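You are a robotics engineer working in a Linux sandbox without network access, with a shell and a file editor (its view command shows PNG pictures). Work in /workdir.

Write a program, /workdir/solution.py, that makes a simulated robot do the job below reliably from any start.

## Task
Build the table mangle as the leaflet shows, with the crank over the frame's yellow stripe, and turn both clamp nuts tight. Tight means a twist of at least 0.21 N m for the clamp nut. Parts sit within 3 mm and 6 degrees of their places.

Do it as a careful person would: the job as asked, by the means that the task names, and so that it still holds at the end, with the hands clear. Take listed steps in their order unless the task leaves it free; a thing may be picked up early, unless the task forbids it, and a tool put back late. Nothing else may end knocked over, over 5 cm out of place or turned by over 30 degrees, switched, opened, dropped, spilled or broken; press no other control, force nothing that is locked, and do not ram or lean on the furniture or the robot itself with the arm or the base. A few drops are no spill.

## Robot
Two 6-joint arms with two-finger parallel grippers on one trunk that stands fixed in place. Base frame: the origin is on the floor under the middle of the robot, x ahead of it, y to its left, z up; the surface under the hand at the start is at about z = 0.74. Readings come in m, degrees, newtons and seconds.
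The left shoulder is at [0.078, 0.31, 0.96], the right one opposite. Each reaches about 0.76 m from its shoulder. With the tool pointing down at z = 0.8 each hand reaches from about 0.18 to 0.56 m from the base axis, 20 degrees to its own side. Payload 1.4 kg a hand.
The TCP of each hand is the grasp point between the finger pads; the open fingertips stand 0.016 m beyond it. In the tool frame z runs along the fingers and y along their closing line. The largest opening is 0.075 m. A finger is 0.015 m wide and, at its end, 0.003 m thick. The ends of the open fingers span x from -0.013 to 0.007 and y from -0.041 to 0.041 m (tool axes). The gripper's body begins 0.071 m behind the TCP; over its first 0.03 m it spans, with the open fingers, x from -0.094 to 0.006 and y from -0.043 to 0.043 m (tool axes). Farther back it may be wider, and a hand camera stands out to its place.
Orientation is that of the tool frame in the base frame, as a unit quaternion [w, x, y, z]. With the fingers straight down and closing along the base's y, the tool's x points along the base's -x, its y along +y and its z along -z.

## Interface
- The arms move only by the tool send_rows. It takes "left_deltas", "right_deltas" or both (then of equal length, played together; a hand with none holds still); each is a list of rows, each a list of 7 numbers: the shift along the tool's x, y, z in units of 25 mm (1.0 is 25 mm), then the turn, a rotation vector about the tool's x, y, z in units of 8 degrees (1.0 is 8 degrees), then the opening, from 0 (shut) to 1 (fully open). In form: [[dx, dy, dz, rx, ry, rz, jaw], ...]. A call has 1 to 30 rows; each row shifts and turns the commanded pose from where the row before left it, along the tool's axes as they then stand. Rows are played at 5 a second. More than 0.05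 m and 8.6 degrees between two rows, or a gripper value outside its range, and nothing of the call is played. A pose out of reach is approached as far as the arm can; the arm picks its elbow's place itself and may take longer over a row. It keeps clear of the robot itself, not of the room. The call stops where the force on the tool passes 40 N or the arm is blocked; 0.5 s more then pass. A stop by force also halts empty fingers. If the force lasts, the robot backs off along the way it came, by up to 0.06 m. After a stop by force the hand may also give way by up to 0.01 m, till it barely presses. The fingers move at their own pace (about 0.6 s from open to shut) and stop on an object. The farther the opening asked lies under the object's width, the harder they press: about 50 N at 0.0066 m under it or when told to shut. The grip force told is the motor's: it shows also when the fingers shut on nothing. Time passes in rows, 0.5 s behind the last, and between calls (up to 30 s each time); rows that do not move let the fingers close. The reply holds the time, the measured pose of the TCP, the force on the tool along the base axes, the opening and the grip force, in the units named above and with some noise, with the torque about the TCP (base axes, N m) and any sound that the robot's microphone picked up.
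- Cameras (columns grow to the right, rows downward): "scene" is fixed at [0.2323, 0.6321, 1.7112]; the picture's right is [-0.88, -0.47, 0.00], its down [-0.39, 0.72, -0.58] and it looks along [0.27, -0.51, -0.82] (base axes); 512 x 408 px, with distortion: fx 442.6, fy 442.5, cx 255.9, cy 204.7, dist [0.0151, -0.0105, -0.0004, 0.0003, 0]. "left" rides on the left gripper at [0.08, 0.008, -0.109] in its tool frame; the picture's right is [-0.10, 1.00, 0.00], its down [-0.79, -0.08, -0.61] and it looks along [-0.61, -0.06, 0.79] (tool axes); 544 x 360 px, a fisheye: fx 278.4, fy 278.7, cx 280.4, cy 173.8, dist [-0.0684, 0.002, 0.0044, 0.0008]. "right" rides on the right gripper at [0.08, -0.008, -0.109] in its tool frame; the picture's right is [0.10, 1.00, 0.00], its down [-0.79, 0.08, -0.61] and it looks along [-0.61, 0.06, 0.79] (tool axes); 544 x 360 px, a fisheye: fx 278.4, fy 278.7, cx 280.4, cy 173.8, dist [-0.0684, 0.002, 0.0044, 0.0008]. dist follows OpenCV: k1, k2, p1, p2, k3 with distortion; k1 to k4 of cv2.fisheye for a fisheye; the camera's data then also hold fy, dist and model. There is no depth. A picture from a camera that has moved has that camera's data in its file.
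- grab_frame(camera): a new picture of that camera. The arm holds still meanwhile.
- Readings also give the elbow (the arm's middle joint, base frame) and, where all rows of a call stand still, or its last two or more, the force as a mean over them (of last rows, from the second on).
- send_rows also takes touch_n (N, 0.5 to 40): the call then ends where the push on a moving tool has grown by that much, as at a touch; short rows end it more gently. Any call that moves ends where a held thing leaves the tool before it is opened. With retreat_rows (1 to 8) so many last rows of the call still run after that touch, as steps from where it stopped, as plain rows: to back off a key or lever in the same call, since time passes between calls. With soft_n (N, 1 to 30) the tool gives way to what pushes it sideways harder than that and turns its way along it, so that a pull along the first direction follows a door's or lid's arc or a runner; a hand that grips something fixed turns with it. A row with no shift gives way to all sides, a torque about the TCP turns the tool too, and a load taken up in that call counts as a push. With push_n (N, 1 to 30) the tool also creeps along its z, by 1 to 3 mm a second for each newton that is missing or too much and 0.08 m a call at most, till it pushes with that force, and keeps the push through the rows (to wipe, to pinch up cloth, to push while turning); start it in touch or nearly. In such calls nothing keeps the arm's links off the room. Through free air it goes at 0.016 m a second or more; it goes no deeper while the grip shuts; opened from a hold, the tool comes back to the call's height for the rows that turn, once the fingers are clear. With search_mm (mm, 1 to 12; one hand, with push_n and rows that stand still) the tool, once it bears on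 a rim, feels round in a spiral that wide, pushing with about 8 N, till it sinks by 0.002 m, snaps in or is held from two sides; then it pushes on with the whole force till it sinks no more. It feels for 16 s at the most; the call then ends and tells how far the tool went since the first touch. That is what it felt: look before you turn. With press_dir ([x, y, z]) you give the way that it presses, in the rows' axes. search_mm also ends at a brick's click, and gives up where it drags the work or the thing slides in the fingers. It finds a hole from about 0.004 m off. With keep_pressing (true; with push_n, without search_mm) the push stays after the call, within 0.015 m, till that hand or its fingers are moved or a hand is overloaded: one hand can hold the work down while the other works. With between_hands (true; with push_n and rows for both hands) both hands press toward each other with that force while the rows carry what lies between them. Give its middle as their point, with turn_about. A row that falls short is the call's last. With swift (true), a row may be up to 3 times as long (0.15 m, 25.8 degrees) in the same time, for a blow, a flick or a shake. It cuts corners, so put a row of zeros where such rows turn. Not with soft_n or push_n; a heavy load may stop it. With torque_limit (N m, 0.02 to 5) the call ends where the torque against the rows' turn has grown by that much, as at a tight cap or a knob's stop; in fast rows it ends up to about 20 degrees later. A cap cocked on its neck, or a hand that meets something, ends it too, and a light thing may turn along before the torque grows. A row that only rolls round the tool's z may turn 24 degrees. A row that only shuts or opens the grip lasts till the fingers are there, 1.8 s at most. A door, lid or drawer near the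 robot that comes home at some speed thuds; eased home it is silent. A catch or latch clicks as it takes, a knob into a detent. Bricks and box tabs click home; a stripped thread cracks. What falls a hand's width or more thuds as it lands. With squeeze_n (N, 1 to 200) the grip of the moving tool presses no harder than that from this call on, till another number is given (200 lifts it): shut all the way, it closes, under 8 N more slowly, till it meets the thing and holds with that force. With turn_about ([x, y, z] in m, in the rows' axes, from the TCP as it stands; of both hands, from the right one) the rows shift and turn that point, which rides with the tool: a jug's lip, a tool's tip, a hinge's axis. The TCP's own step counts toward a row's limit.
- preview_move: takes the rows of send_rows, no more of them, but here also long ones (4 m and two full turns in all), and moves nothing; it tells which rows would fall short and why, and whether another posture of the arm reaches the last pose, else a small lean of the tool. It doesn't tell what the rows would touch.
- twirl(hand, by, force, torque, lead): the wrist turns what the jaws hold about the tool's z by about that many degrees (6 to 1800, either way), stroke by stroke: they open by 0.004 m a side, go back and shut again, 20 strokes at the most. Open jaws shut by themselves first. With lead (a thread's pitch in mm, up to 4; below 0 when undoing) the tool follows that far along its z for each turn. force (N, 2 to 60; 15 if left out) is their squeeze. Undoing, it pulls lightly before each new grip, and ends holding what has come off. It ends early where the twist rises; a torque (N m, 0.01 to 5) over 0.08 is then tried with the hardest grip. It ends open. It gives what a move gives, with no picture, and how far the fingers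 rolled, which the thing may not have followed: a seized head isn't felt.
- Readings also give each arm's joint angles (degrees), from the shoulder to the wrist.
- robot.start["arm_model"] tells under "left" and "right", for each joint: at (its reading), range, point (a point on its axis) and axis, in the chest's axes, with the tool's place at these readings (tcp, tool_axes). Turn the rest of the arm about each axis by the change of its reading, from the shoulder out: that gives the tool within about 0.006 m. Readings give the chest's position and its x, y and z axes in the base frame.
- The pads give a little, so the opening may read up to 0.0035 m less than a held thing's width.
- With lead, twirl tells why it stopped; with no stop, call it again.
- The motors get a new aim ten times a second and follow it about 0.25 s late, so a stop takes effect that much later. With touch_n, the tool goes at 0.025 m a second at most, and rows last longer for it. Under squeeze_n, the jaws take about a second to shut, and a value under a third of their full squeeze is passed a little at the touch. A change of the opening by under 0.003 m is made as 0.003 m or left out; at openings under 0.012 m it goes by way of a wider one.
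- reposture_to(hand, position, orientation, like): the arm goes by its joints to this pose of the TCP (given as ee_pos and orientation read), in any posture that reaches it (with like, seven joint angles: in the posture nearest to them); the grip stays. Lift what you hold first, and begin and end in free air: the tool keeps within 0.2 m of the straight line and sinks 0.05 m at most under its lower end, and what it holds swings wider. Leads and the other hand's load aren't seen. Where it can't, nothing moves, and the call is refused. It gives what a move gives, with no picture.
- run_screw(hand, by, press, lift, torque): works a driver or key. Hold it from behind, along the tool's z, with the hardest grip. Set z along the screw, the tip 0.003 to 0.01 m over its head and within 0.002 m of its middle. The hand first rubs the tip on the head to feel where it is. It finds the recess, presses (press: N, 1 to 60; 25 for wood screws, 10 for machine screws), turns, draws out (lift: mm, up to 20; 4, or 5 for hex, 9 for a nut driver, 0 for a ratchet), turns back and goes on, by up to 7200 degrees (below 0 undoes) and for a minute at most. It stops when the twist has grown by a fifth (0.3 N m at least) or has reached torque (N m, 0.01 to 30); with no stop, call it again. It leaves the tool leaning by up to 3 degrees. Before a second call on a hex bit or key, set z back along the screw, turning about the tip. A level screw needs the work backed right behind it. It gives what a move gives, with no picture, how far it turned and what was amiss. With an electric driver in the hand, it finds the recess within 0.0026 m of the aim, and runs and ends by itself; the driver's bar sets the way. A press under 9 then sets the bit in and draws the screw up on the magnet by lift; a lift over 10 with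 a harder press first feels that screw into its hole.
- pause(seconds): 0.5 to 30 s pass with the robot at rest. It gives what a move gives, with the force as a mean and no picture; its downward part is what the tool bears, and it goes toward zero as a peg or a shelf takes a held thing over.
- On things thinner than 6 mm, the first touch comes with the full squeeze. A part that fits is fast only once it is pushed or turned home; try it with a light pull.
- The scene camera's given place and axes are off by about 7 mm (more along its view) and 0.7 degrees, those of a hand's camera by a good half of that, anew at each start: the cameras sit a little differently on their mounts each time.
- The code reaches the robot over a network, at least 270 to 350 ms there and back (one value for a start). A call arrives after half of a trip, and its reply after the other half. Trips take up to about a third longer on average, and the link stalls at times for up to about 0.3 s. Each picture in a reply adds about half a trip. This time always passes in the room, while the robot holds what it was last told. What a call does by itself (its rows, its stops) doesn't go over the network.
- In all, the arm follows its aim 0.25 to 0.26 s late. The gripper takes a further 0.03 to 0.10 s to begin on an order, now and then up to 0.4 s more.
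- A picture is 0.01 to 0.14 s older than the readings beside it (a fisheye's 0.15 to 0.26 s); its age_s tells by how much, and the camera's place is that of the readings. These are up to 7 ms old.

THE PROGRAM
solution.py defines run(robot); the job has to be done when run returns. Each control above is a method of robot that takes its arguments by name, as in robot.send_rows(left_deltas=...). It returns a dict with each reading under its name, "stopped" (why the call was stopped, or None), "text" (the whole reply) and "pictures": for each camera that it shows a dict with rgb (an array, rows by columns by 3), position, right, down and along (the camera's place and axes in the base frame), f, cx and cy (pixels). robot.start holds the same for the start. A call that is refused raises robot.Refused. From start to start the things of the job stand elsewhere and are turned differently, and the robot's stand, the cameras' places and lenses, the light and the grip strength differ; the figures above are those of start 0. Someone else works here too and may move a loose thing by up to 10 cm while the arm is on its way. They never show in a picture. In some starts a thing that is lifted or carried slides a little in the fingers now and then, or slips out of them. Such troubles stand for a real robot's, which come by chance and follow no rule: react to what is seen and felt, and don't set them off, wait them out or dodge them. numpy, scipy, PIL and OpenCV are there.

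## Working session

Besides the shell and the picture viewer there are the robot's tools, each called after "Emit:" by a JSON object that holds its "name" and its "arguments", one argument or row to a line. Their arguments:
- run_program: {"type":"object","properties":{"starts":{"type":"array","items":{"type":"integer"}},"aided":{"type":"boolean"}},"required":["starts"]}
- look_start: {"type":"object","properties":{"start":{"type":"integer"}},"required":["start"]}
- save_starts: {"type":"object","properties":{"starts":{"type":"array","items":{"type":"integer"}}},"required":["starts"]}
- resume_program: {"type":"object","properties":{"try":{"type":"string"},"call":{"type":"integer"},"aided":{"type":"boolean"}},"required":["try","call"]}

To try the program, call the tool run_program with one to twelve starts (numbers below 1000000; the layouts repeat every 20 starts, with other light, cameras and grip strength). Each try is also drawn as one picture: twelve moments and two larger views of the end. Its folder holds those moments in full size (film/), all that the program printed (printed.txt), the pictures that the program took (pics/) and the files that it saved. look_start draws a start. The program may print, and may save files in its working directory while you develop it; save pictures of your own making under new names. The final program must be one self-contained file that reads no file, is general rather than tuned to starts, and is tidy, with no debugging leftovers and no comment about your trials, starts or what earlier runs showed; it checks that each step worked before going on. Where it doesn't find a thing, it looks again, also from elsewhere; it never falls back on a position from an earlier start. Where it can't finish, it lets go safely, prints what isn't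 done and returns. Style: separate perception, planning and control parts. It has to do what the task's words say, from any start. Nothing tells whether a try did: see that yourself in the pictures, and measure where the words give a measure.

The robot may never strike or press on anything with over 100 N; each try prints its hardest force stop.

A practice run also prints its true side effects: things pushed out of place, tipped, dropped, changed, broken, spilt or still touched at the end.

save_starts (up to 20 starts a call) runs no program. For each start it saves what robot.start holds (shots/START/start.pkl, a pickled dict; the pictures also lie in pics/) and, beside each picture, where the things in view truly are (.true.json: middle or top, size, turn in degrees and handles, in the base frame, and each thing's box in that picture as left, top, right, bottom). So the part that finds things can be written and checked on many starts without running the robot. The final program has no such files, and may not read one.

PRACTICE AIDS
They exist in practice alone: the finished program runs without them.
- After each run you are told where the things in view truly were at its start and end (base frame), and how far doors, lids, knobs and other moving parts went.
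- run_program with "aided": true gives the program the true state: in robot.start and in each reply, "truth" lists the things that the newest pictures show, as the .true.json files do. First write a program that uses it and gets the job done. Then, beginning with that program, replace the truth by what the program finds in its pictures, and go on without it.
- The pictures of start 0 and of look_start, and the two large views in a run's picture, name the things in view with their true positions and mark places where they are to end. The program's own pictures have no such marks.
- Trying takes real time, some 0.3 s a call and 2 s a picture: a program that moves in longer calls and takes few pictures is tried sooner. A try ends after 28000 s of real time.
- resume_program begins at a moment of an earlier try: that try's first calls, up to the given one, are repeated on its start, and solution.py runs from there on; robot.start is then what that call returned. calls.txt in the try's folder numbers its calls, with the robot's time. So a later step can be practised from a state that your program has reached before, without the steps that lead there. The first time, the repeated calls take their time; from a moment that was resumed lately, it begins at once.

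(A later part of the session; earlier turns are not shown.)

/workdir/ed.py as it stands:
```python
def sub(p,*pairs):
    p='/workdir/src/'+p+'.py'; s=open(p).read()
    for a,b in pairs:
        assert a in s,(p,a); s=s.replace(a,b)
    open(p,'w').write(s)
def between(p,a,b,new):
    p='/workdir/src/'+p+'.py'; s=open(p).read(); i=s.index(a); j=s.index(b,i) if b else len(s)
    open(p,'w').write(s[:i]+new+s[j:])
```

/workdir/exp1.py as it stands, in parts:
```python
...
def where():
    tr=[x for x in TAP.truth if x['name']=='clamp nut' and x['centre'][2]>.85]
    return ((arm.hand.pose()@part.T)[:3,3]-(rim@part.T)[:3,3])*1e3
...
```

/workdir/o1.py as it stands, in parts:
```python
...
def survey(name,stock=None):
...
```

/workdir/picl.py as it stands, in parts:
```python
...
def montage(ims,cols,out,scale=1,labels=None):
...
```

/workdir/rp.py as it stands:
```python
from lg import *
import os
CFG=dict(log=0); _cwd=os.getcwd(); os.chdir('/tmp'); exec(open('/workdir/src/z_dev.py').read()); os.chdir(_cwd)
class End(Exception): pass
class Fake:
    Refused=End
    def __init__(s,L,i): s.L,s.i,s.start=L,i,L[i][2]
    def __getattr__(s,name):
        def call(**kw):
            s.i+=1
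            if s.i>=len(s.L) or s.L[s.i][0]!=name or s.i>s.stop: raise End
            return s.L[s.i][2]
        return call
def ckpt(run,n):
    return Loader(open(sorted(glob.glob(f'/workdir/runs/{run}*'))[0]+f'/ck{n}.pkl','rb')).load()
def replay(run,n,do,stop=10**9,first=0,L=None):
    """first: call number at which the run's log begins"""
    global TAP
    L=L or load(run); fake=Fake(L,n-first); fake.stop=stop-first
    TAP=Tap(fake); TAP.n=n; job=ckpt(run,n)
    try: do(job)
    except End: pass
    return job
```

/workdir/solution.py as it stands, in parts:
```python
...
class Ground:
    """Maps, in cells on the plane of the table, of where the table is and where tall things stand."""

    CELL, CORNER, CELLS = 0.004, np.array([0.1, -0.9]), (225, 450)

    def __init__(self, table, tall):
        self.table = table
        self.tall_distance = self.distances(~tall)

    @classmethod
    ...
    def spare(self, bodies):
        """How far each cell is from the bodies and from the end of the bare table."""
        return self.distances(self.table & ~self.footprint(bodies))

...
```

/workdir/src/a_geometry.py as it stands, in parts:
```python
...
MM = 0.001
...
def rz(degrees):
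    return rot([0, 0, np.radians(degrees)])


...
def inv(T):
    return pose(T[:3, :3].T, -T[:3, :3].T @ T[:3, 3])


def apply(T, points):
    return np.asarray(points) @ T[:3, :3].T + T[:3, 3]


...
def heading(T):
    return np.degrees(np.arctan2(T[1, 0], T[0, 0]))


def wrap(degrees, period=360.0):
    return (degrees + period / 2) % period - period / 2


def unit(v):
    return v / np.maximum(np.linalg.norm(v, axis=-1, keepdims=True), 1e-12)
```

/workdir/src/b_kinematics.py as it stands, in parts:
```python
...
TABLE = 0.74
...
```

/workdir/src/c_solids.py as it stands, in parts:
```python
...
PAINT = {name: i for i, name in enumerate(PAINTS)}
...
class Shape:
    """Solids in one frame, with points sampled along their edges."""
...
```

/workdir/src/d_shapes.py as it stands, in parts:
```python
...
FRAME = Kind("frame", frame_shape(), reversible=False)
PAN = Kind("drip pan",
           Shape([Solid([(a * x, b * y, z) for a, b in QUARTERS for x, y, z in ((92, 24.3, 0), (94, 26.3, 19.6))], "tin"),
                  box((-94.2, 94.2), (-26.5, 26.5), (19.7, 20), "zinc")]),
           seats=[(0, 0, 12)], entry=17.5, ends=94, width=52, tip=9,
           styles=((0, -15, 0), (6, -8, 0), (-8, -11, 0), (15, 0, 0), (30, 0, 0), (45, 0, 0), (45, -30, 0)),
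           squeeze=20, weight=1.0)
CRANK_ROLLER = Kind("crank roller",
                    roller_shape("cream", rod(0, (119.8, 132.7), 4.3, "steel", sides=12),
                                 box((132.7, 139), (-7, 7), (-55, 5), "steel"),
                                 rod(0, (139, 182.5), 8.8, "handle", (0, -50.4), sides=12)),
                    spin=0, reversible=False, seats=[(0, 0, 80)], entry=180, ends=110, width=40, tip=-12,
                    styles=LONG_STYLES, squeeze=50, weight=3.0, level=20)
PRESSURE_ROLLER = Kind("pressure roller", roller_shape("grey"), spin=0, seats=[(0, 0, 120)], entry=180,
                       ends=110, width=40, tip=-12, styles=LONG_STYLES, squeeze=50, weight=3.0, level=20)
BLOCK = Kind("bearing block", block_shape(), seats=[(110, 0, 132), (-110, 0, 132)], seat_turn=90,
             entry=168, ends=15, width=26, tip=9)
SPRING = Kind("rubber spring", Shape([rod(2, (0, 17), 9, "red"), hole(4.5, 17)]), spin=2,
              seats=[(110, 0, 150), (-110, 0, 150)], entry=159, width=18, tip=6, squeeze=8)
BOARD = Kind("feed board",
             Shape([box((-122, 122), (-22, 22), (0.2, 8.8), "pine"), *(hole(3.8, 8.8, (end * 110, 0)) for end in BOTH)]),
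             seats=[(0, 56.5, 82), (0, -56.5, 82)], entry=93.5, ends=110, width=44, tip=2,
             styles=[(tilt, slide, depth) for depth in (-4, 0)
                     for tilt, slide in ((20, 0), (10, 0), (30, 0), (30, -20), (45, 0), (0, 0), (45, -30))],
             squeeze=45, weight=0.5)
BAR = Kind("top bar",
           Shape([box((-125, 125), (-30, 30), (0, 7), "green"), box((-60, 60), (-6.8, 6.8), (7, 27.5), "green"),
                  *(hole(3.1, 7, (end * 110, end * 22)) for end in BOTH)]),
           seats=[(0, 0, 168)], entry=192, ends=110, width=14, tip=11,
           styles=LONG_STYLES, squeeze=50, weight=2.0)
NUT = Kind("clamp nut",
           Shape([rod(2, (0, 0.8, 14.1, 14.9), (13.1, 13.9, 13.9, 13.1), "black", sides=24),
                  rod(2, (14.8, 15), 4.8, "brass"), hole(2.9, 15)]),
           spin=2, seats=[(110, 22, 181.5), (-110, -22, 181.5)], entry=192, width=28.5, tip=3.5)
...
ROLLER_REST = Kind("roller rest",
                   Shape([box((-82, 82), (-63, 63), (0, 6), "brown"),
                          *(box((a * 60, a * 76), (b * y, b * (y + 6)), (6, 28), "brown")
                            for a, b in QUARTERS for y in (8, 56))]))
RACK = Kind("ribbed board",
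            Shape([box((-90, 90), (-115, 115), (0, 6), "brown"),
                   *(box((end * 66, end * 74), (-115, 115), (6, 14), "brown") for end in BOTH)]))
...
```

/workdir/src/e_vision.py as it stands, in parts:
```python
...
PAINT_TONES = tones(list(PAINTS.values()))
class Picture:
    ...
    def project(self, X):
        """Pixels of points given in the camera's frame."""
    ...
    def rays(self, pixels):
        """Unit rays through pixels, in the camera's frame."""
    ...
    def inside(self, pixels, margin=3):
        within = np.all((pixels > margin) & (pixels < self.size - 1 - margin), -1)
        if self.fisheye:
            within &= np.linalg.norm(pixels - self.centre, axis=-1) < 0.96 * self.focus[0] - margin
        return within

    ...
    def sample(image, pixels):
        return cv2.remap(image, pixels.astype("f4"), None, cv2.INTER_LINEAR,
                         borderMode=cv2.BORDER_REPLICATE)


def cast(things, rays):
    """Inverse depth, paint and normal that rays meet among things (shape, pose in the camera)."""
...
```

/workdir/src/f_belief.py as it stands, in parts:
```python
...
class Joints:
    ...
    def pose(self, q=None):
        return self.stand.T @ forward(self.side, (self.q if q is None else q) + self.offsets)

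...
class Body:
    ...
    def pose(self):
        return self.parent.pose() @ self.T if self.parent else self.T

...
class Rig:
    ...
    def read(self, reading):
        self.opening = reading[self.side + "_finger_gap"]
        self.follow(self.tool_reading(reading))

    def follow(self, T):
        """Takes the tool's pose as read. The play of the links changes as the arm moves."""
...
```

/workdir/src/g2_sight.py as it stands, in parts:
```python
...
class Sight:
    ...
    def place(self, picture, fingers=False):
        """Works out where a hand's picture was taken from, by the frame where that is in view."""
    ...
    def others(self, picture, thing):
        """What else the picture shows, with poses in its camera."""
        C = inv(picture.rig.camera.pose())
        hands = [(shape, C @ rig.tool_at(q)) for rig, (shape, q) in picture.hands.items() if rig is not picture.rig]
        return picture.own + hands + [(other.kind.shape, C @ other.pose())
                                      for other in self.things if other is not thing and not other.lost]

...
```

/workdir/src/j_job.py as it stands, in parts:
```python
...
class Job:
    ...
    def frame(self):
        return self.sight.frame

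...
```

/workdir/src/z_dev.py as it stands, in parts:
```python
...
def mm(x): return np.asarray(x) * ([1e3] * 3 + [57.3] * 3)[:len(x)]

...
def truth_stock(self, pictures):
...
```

View /workdir/v/a.png

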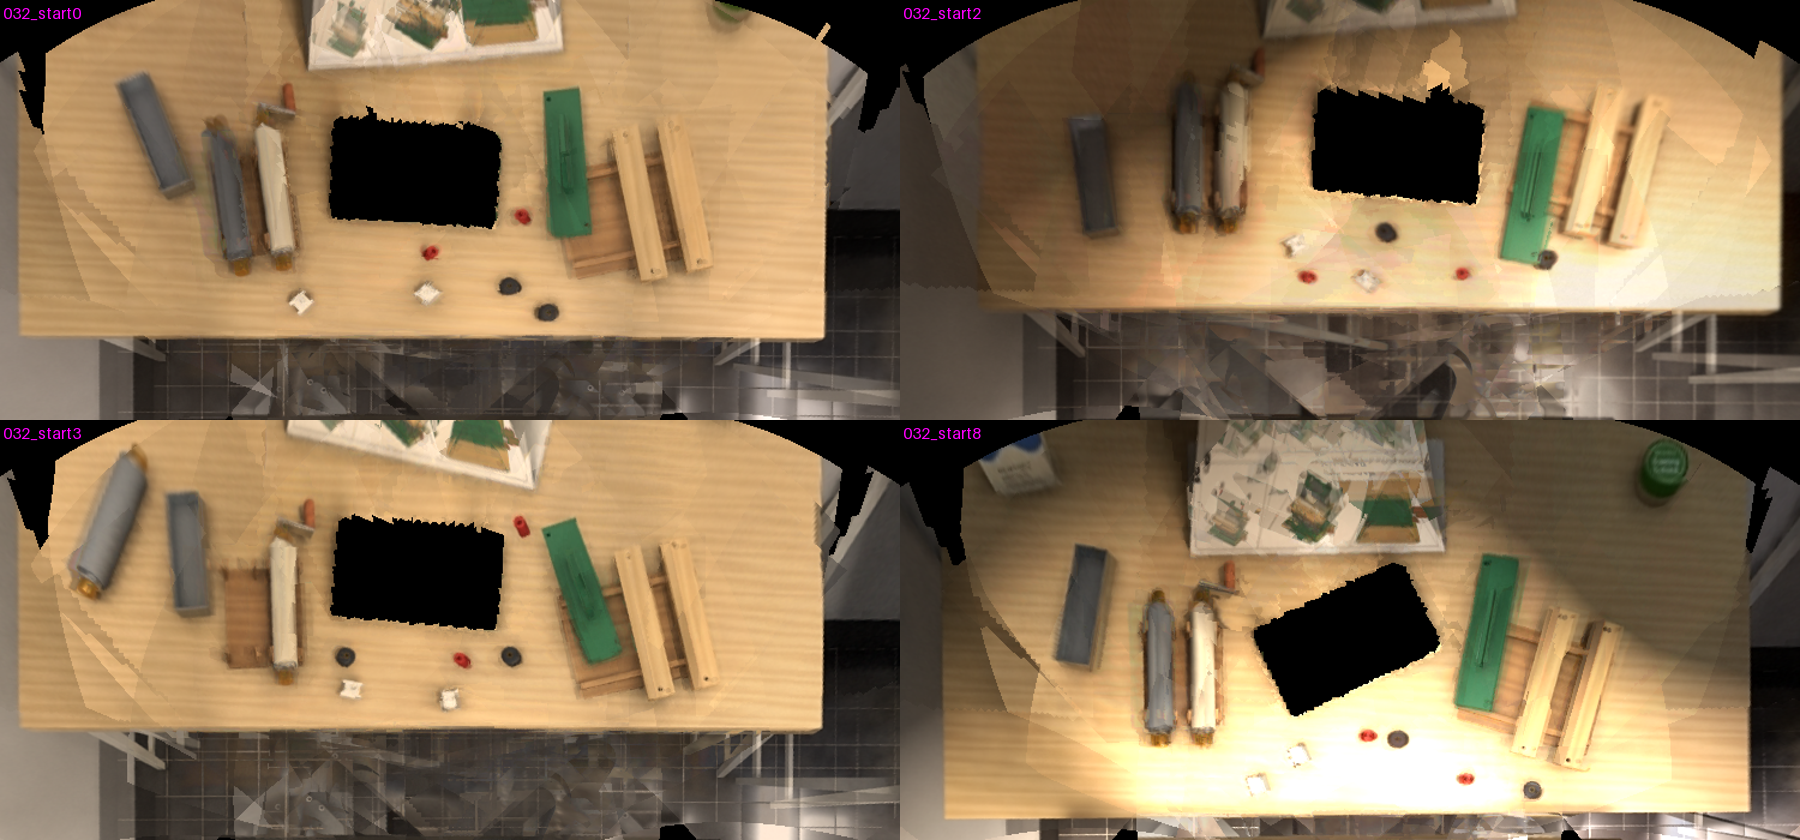

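```bash
cd /workdir; cat > src/g1_ground.py <<'E'
# ======================================================================================
# Perception: the table as the pictures of a survey show it from above
# ======================================================================================

class Ground:
    """Maps, in cells on the plane of the table, of where the table is and where tall things stand."""

    CELL, CORNER, CELLS = 0.0025, np.array([0.1, -0.8]), (320, 640)

    def __init__(self, table, tall):
        self.table = table
        self.tall_distance = self.distances(~tall)

    @classmethod
    def places(cls, height):
        x, y = (np.indices(cls.CELLS) + 0.5) * cls.CELL + cls.CORNER[:, None, None]
        return np.dstack([x, y, np.full_like(x, TABLE + height)]).astype("f4")

    @classmethod
    def distances(cls, free):
        return cv2.distanceTransform(free.astype("u1"), cv2.DIST_L2, 5) * cls.CELL

    @classmethod
    def lookup(cls, image, points):
        cells = np.clip(((points[..., :2] - cls.CORNER) / cls.CELL).astype(int), 0, np.array(cls.CELLS) - 1)
        return image[cells[..., 0], cells[..., 1]]

    @classmethod
    def footprint(cls, bodies):
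        taken = np.zeros(cls.CELLS, "u1")
        for shape, T in bodies:
            for solid in shape.solids:
                cells = (apply(T, solid.points)[:, :2] - cls.CORNER) / cls.CELL
                cv2.fillConvexPoly(taken, cv2.convexHull(cells[:, ::-1].astype("i4")), 1)
        return taken > 0

    def spare(self, bodies):
        """How far each cell is from the bodies and from the end of the bare table."""
        return self.distances(self.table & ~self.footprint(bodies))

    def from_tall(self, points):
        return self.lookup(self.tall_distance, points[points[:, 2] < TABLE + 0.3]).min(initial=1.0)


def edge_field(image, floor):
    """The direction of edges as a doubled angle, so that their sign doesn't count."""
    dx, dy = (np.atleast_3d(cv2.Sobel(image, -1, d, 1 - d)) / 8 for d in (1, 0))
    field = np.dstack([np.sum(dx * dx - dy * dy, 2), np.sum(2 * dx * dy, 2)])
    return field / (np.sum(dx * dx + dy * dy, 2) + floor ** 2)[..., None]


def likeness(contrast, paint):
    """How much (0 to 1) a contrast with the table looks like that of a paint."""
    expected = PAINT_TONES[paint] - PAINT_TONES[PAINT["table"]]
    along, size = np.maximum(contrast @ unit(expected), 0), np.sum(contrast ** 2, -1)
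    return (along ** 2 / (size + (0.2 * np.linalg.norm(expected) + 0.02) ** 2)) ** 3


class View:
    """A picture of a survey, with what the known things hide in it."""

    COARSE = 4

    def __init__(self, picture):
        self.picture = picture
        pixels = np.dstack(np.meshgrid(*(np.arange(n // self.COARSE) for n in picture.size)))
        pixels = (pixels + 0.5) * self.COARSE
        self.rays, self.inside = picture.rays(pixels), picture.inside(pixels)
        self.hidden_below = np.where(self.inside, -np.inf, np.inf)
        coarse = cv2.resize(picture.tone, self.inside.shape[::-1], interpolation=cv2.INTER_AREA)
        usable = self.inside & (self.heights(picture.own) < 0)
        self.wood = np.median(coarse[usable], 0)
        levels = np.where(usable[..., None], np.clip((coarse - self.wood) * 100 + 128, 0, 255), 128)
        local = (cv2.medianBlur(levels.astype("u1"), 41).astype("f4") - 128) / 100 + self.wood
        self.contrast = picture.tone - cv2.resize(local, picture.size)

    def heights(self, bodies):
        """For each coarse pixel the height over the table at which it meets one of the bodies."""
        nearness = cast(bodies, self.rays.reshape(-1, 3))[0].reshape(self.inside.shape)
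        drop = self.rays @ self.picture.T[2, :3] / np.maximum(nearness, 1e-3)
        return np.where(nearness > 0, self.picture.T[2, 3] + drop - TABLE, -1).astype("f4")

    def cover(self, bodies):
        self.hidden_below = cv2.dilate(np.where(self.inside, self.heights(bodies), 1), np.ones((3, 3)))

    def look_up(self, points):
        """The pixels of points, given by rows and columns, and how well each is seen."""
        X = apply(inv(self.picture.T).astype("f4"), points)
        pixels = self.picture.project(X)
        hidden_below = self.picture.sample(self.hidden_below, pixels / self.COARSE - 0.5)
        clear = self.picture.inside(pixels) & (hidden_below < points[..., 2] - TABLE - 3 * MM)
        return pixels, clear * (0.1 / np.sum(X * X, -1)) ** 2


def from_above(views, height, features):
    """The mean over the views of `features(view, pixels)` at each cell, and its total weight."""
    total, weights, places = 0, 0, Ground.places(height)
    for view in views:
        pixels, weight = view.look_up(places)
        total, weights = total + features(view, pixels) * weight[..., None], weights + weight
    return (total / (weights[..., None] + 0.01)).astype("f4"), weights


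def likely_places(views, kind, height, count):
    """Places and yaws at which the views show the colour and outline of a kind, the best first."""
    paint = kind.shape.paints[0]

    def features(view, pixels):
        contrast = view.picture.sample(view.contrast, pixels)
        return np.dstack([likeness(contrast, paint), edge_field(contrast, 0.02)])

    maps = from_above(views, height, features)[0]
    middle, half = np.array(Ground.CELLS) // 2, int(kind.shape.radius / Ground.CELL) + 6
    window = tuple(slice(at - half, at + half + 1) for at in middle)
    painted = Shape([solid for solid in kind.shape.solids if solid.paint == paint], spacing=50)
    yaws, ratings = np.arange(0, 180, 180 if kind.spin == 2 else 15 if kind.small else 4), []
    for yaw in yaws:
        body = Ground.footprint([(painted, pose(rz(yaw), Ground.places(0)[tuple(middle)]))])[window]
        ring = ~body & (Ground.distances(~body) < 12 * MM)
        edges = edge_field(cv2.GaussianBlur(body.astype("f4"), (0, 0), 1.0), 0.1)
        kernel = np.dstack([body / body.sum() - ring / ring.sum(), edges / np.sum(edges ** 2)])
        ratings.append(sum(cv2.filter2D(maps[..., k], -1, kernel[..., k]) for k in range(3)))
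    rating, yaw, found = np.max(ratings, 0), yaws[np.argmax(ratings, 0)], []
    for _ in range(count):
        cell = np.unravel_index(rating.argmax(), rating.shape)
        found.append((rating[cell], Ground.places(0)[cell][:2], yaw[cell]))
        cv2.circle(rating, cell[::-1], 7, -1, -1)
    return found
E
cat > k1.py <<'E'
exec(open('o1.py').read().split("if __name__")[0])
import time
H={FRAME:.012,BAR:.022,CRANK_ROLLER:.026,PRESSURE_ROLLER:.024,PAN:.016,SPRING:.010,NUT:.010,BOARD:.021,BLOCK:.014,RACK:.007,ROLLER_REST:.008}
for name in sys.argv[1:]:
    job,pics,L=survey(name); t0=time.time()
    views=[View(p) for p in pics]
    for v in views: v.cover(v.picture.own)
    c=likely_places(views,FRAME,.012,3); truth_stock(job.sight,pics); s=job.sight; F=s.frame.pose()
    out=[f'frame {mm(c[0][1]-F[:2,3])} {wrap(c[0][2]-heading(F),180):.0f} r {c[0][0]:.2f} {c[1][0]:.2f}']
    for p in pics: s.place(p)
    for t in s.things: t.lost=t is not s.frame
    for k in list(H)[1:]:
        for v in views: v.picture.rig.follow(v.picture.reading); v.cover(s.others(v.picture,None))
        c=likely_places(views,k,H[k],8); o=k.name.split()[-1][:5]+(k is CRANK_ROLLER)*'C'
        used=[]
        for t in s.parts_of(k):
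            d=[np.linalg.norm(x[1]-t.pose()[:2,3]) for x in c]; i=int(np.argmin(d)); used.append(i)
            o+=f' #{i} {c[i][0]:.2f} {d[i]*1e3:.0f}mm'+('' if k.spin==2 else f' {wrap(c[i][2]-heading(t.pose()),180):.0f}°'); t.lost=False
        out.append(o+f' ({max(x[0] for i,x in enumerate(c) if i not in used):.2f})')
    print(name,'|'.join(out),f'{time.time()-t0:.0f}s',flush=True)
E
(python k1.py 032_start0 032_start2 032_start3 > /tmp/a.txt 2>&1 &  python k1.py 032_start8 032_start1 032_start7 > /tmp/b.txt 2>&1; wait); cat /tmp/a.txt /tmp/b.txt | tail -20
```

```text
032_start0 frame [-7.3 -1.5] -3 r 1.10 0.93|bar #0 1.47 5mm -1° (1.43)|rolleC #0 1.00 8mm -0° (0.94)|rolle #0 1.31 3mm -0° (1.28)|pan #0 1.50 5mm 2° (1.27)|sprin #1 1.29 2mm #0 1.33 2mm (1.03)|nut #0 1.43 1mm #1 1.41 0mm (0.56)|board #1 0.88 1mm 0° #2 0.84 7mm 13° (0.89)|block #1 1.04 1mm 2° #0 1.05 1mm 2° (0.55)|board #5 0.51 417mm 76° (0.66)|rest #0 0.62 3mm -0° (0.60) 38s
032_start2 frame [ 2.3 15.6] 3 r 0.73 0.69|bar #0 1.49 1mm -1° (1.18)|rolleC #5 0.88 8mm 0° (1.04)|rolle #2 1.07 7mm 0° (1.15)|pan #0 1.47 5mm 1° (1.20)|sprin #1 1.25 1mm #0 1.45 1mm (0.95)|nut #0 1.25 2mm #1 1.01 0mm (0.65)|board #1 0.68 34mm 2° #2 0.65 30mm -2° (0.69)|block #1 0.77 8mm -4° #0 0.78 2mm 3° (0.59)|board #2 0.57 390mm 14° (0.58)|rest #6 0.54 518mm 1° (0.70) 34s
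032_start3 frame [ 6.7 -6.4] 3 r 0.78 0.69|bar #1 1.38 4mm 1° (1.40)|rolleC #0 1.07 7mm -2° (0.94)|rolle #2 0.88 6mm 2° (1.21)|pan #0 1.54 3mm -1° (1.21)|sprin #1 1.06 3mm #0 1.37 1mm (1.03)|nut #1 1.49 2mm #0 1.56 1mm (0.48)|board #2 0.78 1mm -1° #1 0.88 1mm -1° (0.91)|block #0 1.06 0mm -5° #1 0.93 1mm 3° (0.50)|board #1 0.54 34mm -89° (0.57)|rest #0 0.78 2mm -2° (0.63) 35s
032_start8 frame [-8.2 -5.8] 0 r 0.82 0.73|bar #0 1.64 2mm -1° (1.29)|rolleC #1 0.96 3mm -1° (1.10)|rolle #0 1.20 3mm -1° (1.15)|pan #0 1.47 2mm 2° (1.14)|sprin #0 1.36 1mm #1 1.33 1mm (1.04)|nut #1 1.07 1mm #0 1.13 1mm (0.58)|board #1 0.90 1mm -0° #1 0.90 76mm -0° (0.92)|block #0 1.00 5mm -4° #1 0.90 8mm 4° (0.59)|board #3 0.65 316mm 16° (0.73)|rest #7 0.49 5mm -1° (0.68) 39s
032_start1 frame [-18.4   6.3] 4 r 0.88 0.76|bar #0 1.44 1mm 0° (1.14)|rolleC #2 0.88 6mm -3° (0.96)|rolle #3 1.01 5mm -3° (1.12)|pan #0 1.31 8mm 2° (1.02)|sprin #1 1.29 1mm #0 1.37 1mm (1.02)|nut #1 1.41 1mm #0 1.50 3mm (0.71)|board #7 0.66 389mm 80° #7 0.66 325mm 80° (0.75)|block #1 0.81 2mm 7° #0 0.92 10mm -3° (0.55)|board #5 0.50 282mm -24° (0.56)|rest #3 0.55 2mm 1° (0.66) 35s
032_start7 frame [-11.5  25.1] 2 r 0.94 0.87|bar #0 1.51 1mm 1° (1.16)|rolleC #0 1.15 5mm 2° (0.98)|rolle #1 1.22 3mm 2° (1.31)|pan #0 1.62 3mm -1° (1.25)|sprin #1 1.38 3mm #0 1.41 1mm (1.05)|nut #0 1.39 2mm #1 1.32 1mm (0.53)|board #6 0.82 76mm 2° #6 0.82 1mm 1° (1.00)|block #1 1.12 3mm 1° #0 1.36 3mm -2° (0.61)|board #6 0.47 23mm -11° (0.56)|rest #1 0.58 3mm 2° (0.66) 36s
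```

```bash
cd /workdir; cat > k2.py <<'E'
exec(open('o1.py').read().split("if __name__")[0])
ims=[]
for name in sys.argv[1:]:
    job,pics,L=survey(name); truth_stock(job.sight,pics); s=job.sight
    for p in pics: s.place(p)
    views=[View(p) for p in pics]
    for t in s.things: t.lost=t.kind in (BOARD,BLOCK,RACK,ROLLER_REST)
    for v in views: v.picture.rig.follow(v.picture.reading); v.cover(s.others(v.picture,None))
    def f(view,px):
        c=view.picture.sample(view.contrast,px); return np.dstack([c,likeness(c,PAINT['brown']),edge_field(c,.02)])
    m,w=from_above(views,.021,f)
    ims+=[np.clip(x,0,255).astype('u1')[::-1,::-1][40:280] for x in (128+m[...,:3]*400, np.dstack([m[...,3]*255]*3), np.dstack([np.abs(m[...,4])*300,np.abs(m[...,5])*300,w*0]))]
montage(ims,3,'v/a.png',.9)
E
python k2.py 032_start1 032_start2 032_start8 2>&1 | tail -3
```

```text
(no output)
```

View /workdir/v/a.png

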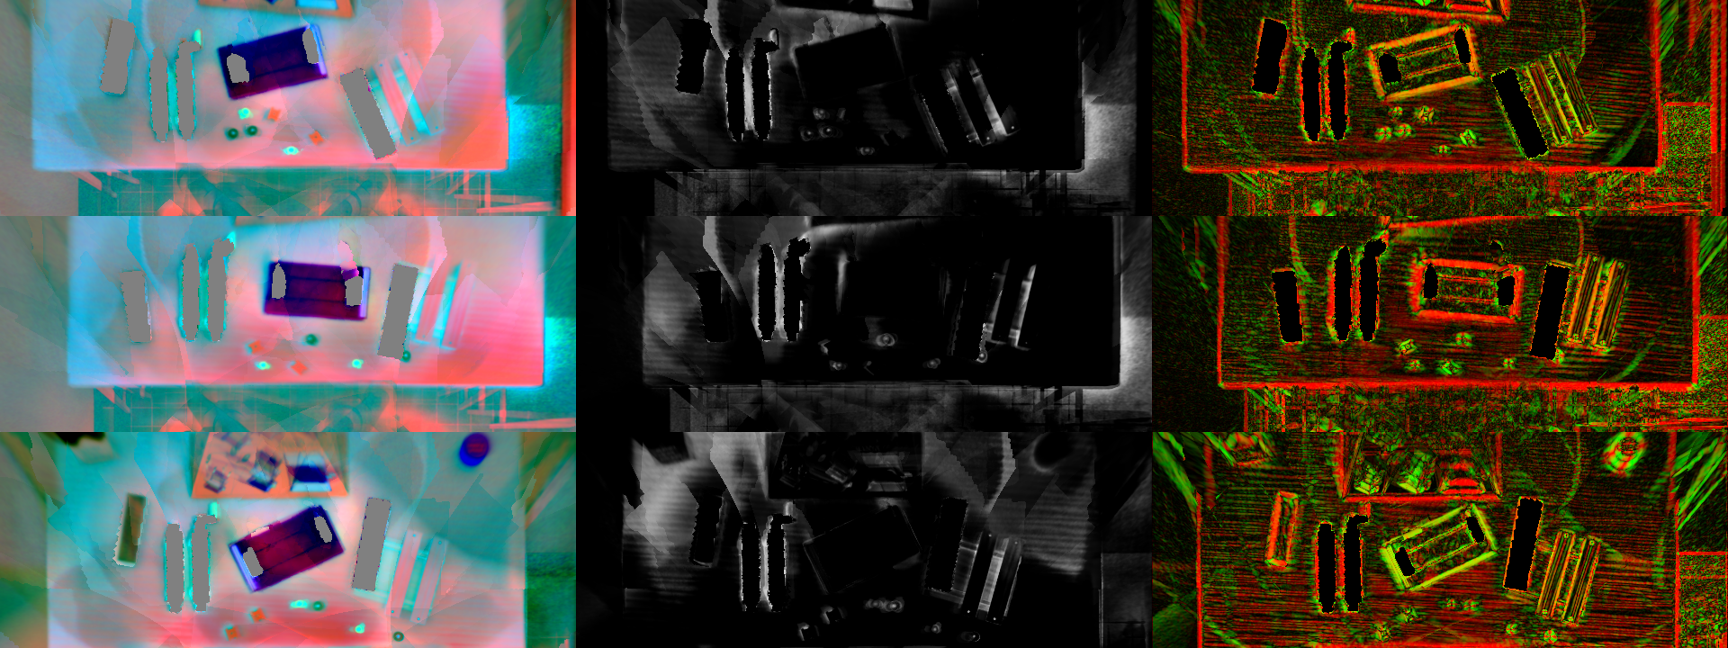

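```bash
cd /workdir; python - <<'E'
from ed import *
s=open('src/g1_ground.py').read()
a=s.index('class View:')
s=s[:a]+'''class View:
    """A picture of a survey: how it differs from bare wood, and which of it is of use."""

    COARSE = 4

    def __init__(self, picture):
        self.picture = picture
        pixels = (np.dstack(np.meshgrid(*(np.arange(n // self.COARSE) for n in picture.size))) + 0.5) * self.COARSE
        self.rays, self.inside = picture.rays(pixels), picture.inside(pixels)
        self.cover(picture.own)
        coarse = cv2.resize(picture.tone, self.inside.shape[::-1], interpolation=cv2.INTER_AREA)
        weight = self.clear * woodenness(coarse)
        for _ in range(3):
            sums = cv2.GaussianBlur(np.dstack([coarse * weight[..., None], weight]), (0, 0), 9)
            wood = (sums[..., :3] + 1e-4 * np.median(coarse, (0, 1))) / (sums[..., 3:] + 1e-4)
            weight = self.clear * woodenness(coarse) * np.exp(-np.sum((coarse - wood) ** 2, 2) / 0.15 ** 2)
        self.contrast = picture.tone - cv2.resize(wood, picture.size)

    def cover(self, bodies):
        clear = self.inside & (cast(bodies, self.rays.reshape(-1, 3))[0].reshape(self.inside.shape) == 0)
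        self.clear = cv2.erode(clear.astype("f4"), np.ones((3, 3)))

    def look_up(self, points):
        """The pixels of points, given by rows and columns, and how well each is seen."""
        X = apply(inv(self.picture.T).astype("f4"), points)
        pixels = self.picture.project(X)
        clear = self.picture.inside(pixels) * self.picture.sample(self.clear, pixels / self.COARSE - 0.5)
        return pixels, clear * (0.1 / np.sum(X * X, -1)) ** 2


def woodenness(tone):
    """How much (0 to 1) a tone looks like the table's, which strong light may bleach."""
    hue = np.exp(-np.sum(((tone[..., 1:] - (0.22, 0.42)) / (0.26, 0.24)) ** 4, -1))
    return np.maximum(hue, np.clip((tone[..., 0] - 3.58) / 0.05, 0, 1)).astype("f4")


def from_above(views, height, features):
    """The mean over the views of `features(view, pixels)` at each cell, and its total weight."""
    total, weights, places = 0, 0, Ground.places(height)
    for view in views:
        pixels, weight = view.look_up(places)
        total, weights = total + features(view, pixels) * weight[..., None], weights + weight
    return (total / (weights[..., None] + 0.003)).astype("f4"), weights


def likely_places(views, kind, height, allowed, count):
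    """Places and yaws at which the views show the colour and outline of a kind, the best first."""
    paint = kind.shape.paints[0]

    def features(view, pixels):
        contrast = view.picture.sample(view.contrast, pixels)
        colour = np.clip(contrast[..., 0] / 0.15, -1, 0.3) if paint == PAINT["pine"] else likeness(contrast, paint)
        return np.dstack([colour, edge_field(contrast, 0.03)])

    maps = from_above(views, height, features)[0] * allowed[..., None]
    places, half = Ground.places(0), int(kind.shape.radius / Ground.CELL) + 6
    painted = Shape([solid for solid in kind.shape.solids if solid.paint == paint], spacing=50)
    yaws, ratings = np.arange(0, 180, 180 if kind.spin == 2 else 15 if kind.small else 3), []
    for yaw in yaws:
        body = Ground.footprint([(painted, pose(rz(yaw), places[half, half]))])[:2 * half + 1, :2 * half + 1]
        ring = ~body & (Ground.distances(~body) < 12 * MM)
        edges = edge_field(cv2.GaussianBlur(body.astype("f4"), (0, 0), 1.0), 0.1)
        kernel = np.dstack([body / body.sum() - ring / ring.sum(), edges / np.sum(edges ** 2)])
        ratings.append(sum(cv2.filter2D(maps[..., k], -1, kernel[..., k]) for k in range(3)))
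    rating, yaw, found = np.max(ratings, 0) * allowed, yaws[np.argmax(ratings, 0)], []
    for _ in range(count):
        cell = np.unravel_index(rating.argmax(), rating.shape)
        T = pose(rz(yaw[cell]), places[cell])
        found.append((rating[cell], T))
        rating[np.all(np.abs(apply(inv(T), places)[..., :2]) < np.maximum(0.3 * kind.shape.high[:2], 0.016), -1)] = 0
    return found
'''
open('src/g1_ground.py','w').write(s)
E
cat > k2.py <<'E'
exec(open('o1.py').read().split("if __name__")[0])
ims=[]
for name in sys.argv[1:]:
    job,pics,L=survey(name); truth_stock(job.sight,pics); s=job.sight
    for p in pics: s.place(p)
    views=[View(p) for p in pics]
    for t in s.things: t.lost=t.kind in (BOARD,BLOCK,RACK,ROLLER_REST)
    for v in views: v.picture.rig.follow(v.picture.reading); v.cover(s.others(v.picture,None))
    def f(view,px):
        c=view.picture.sample(view.contrast,px); return np.dstack([c,woodenness(view.picture.sample(view.picture.tone,px)),edge_field(c,.03)])
    m,w=from_above(views,.021,f); m0,w=from_above(views,0,f)
    ims+=[np.clip(x,0,255).astype('u1')[::-1,::-1][10:280] for x in (128+m[...,:3]*400, np.dstack([m0[...,3]*255]*2+[(w<.003)*255]), np.dstack([np.abs(m[...,4])*300,np.abs(m[...,5])*300,w*0]))]
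montage(ims,3,'v/a.png',.9)
E
python k2.py 032_start1 032_start2 032_start8 032_start6 2>&1 | tail -3
```

```text
(no output)
```

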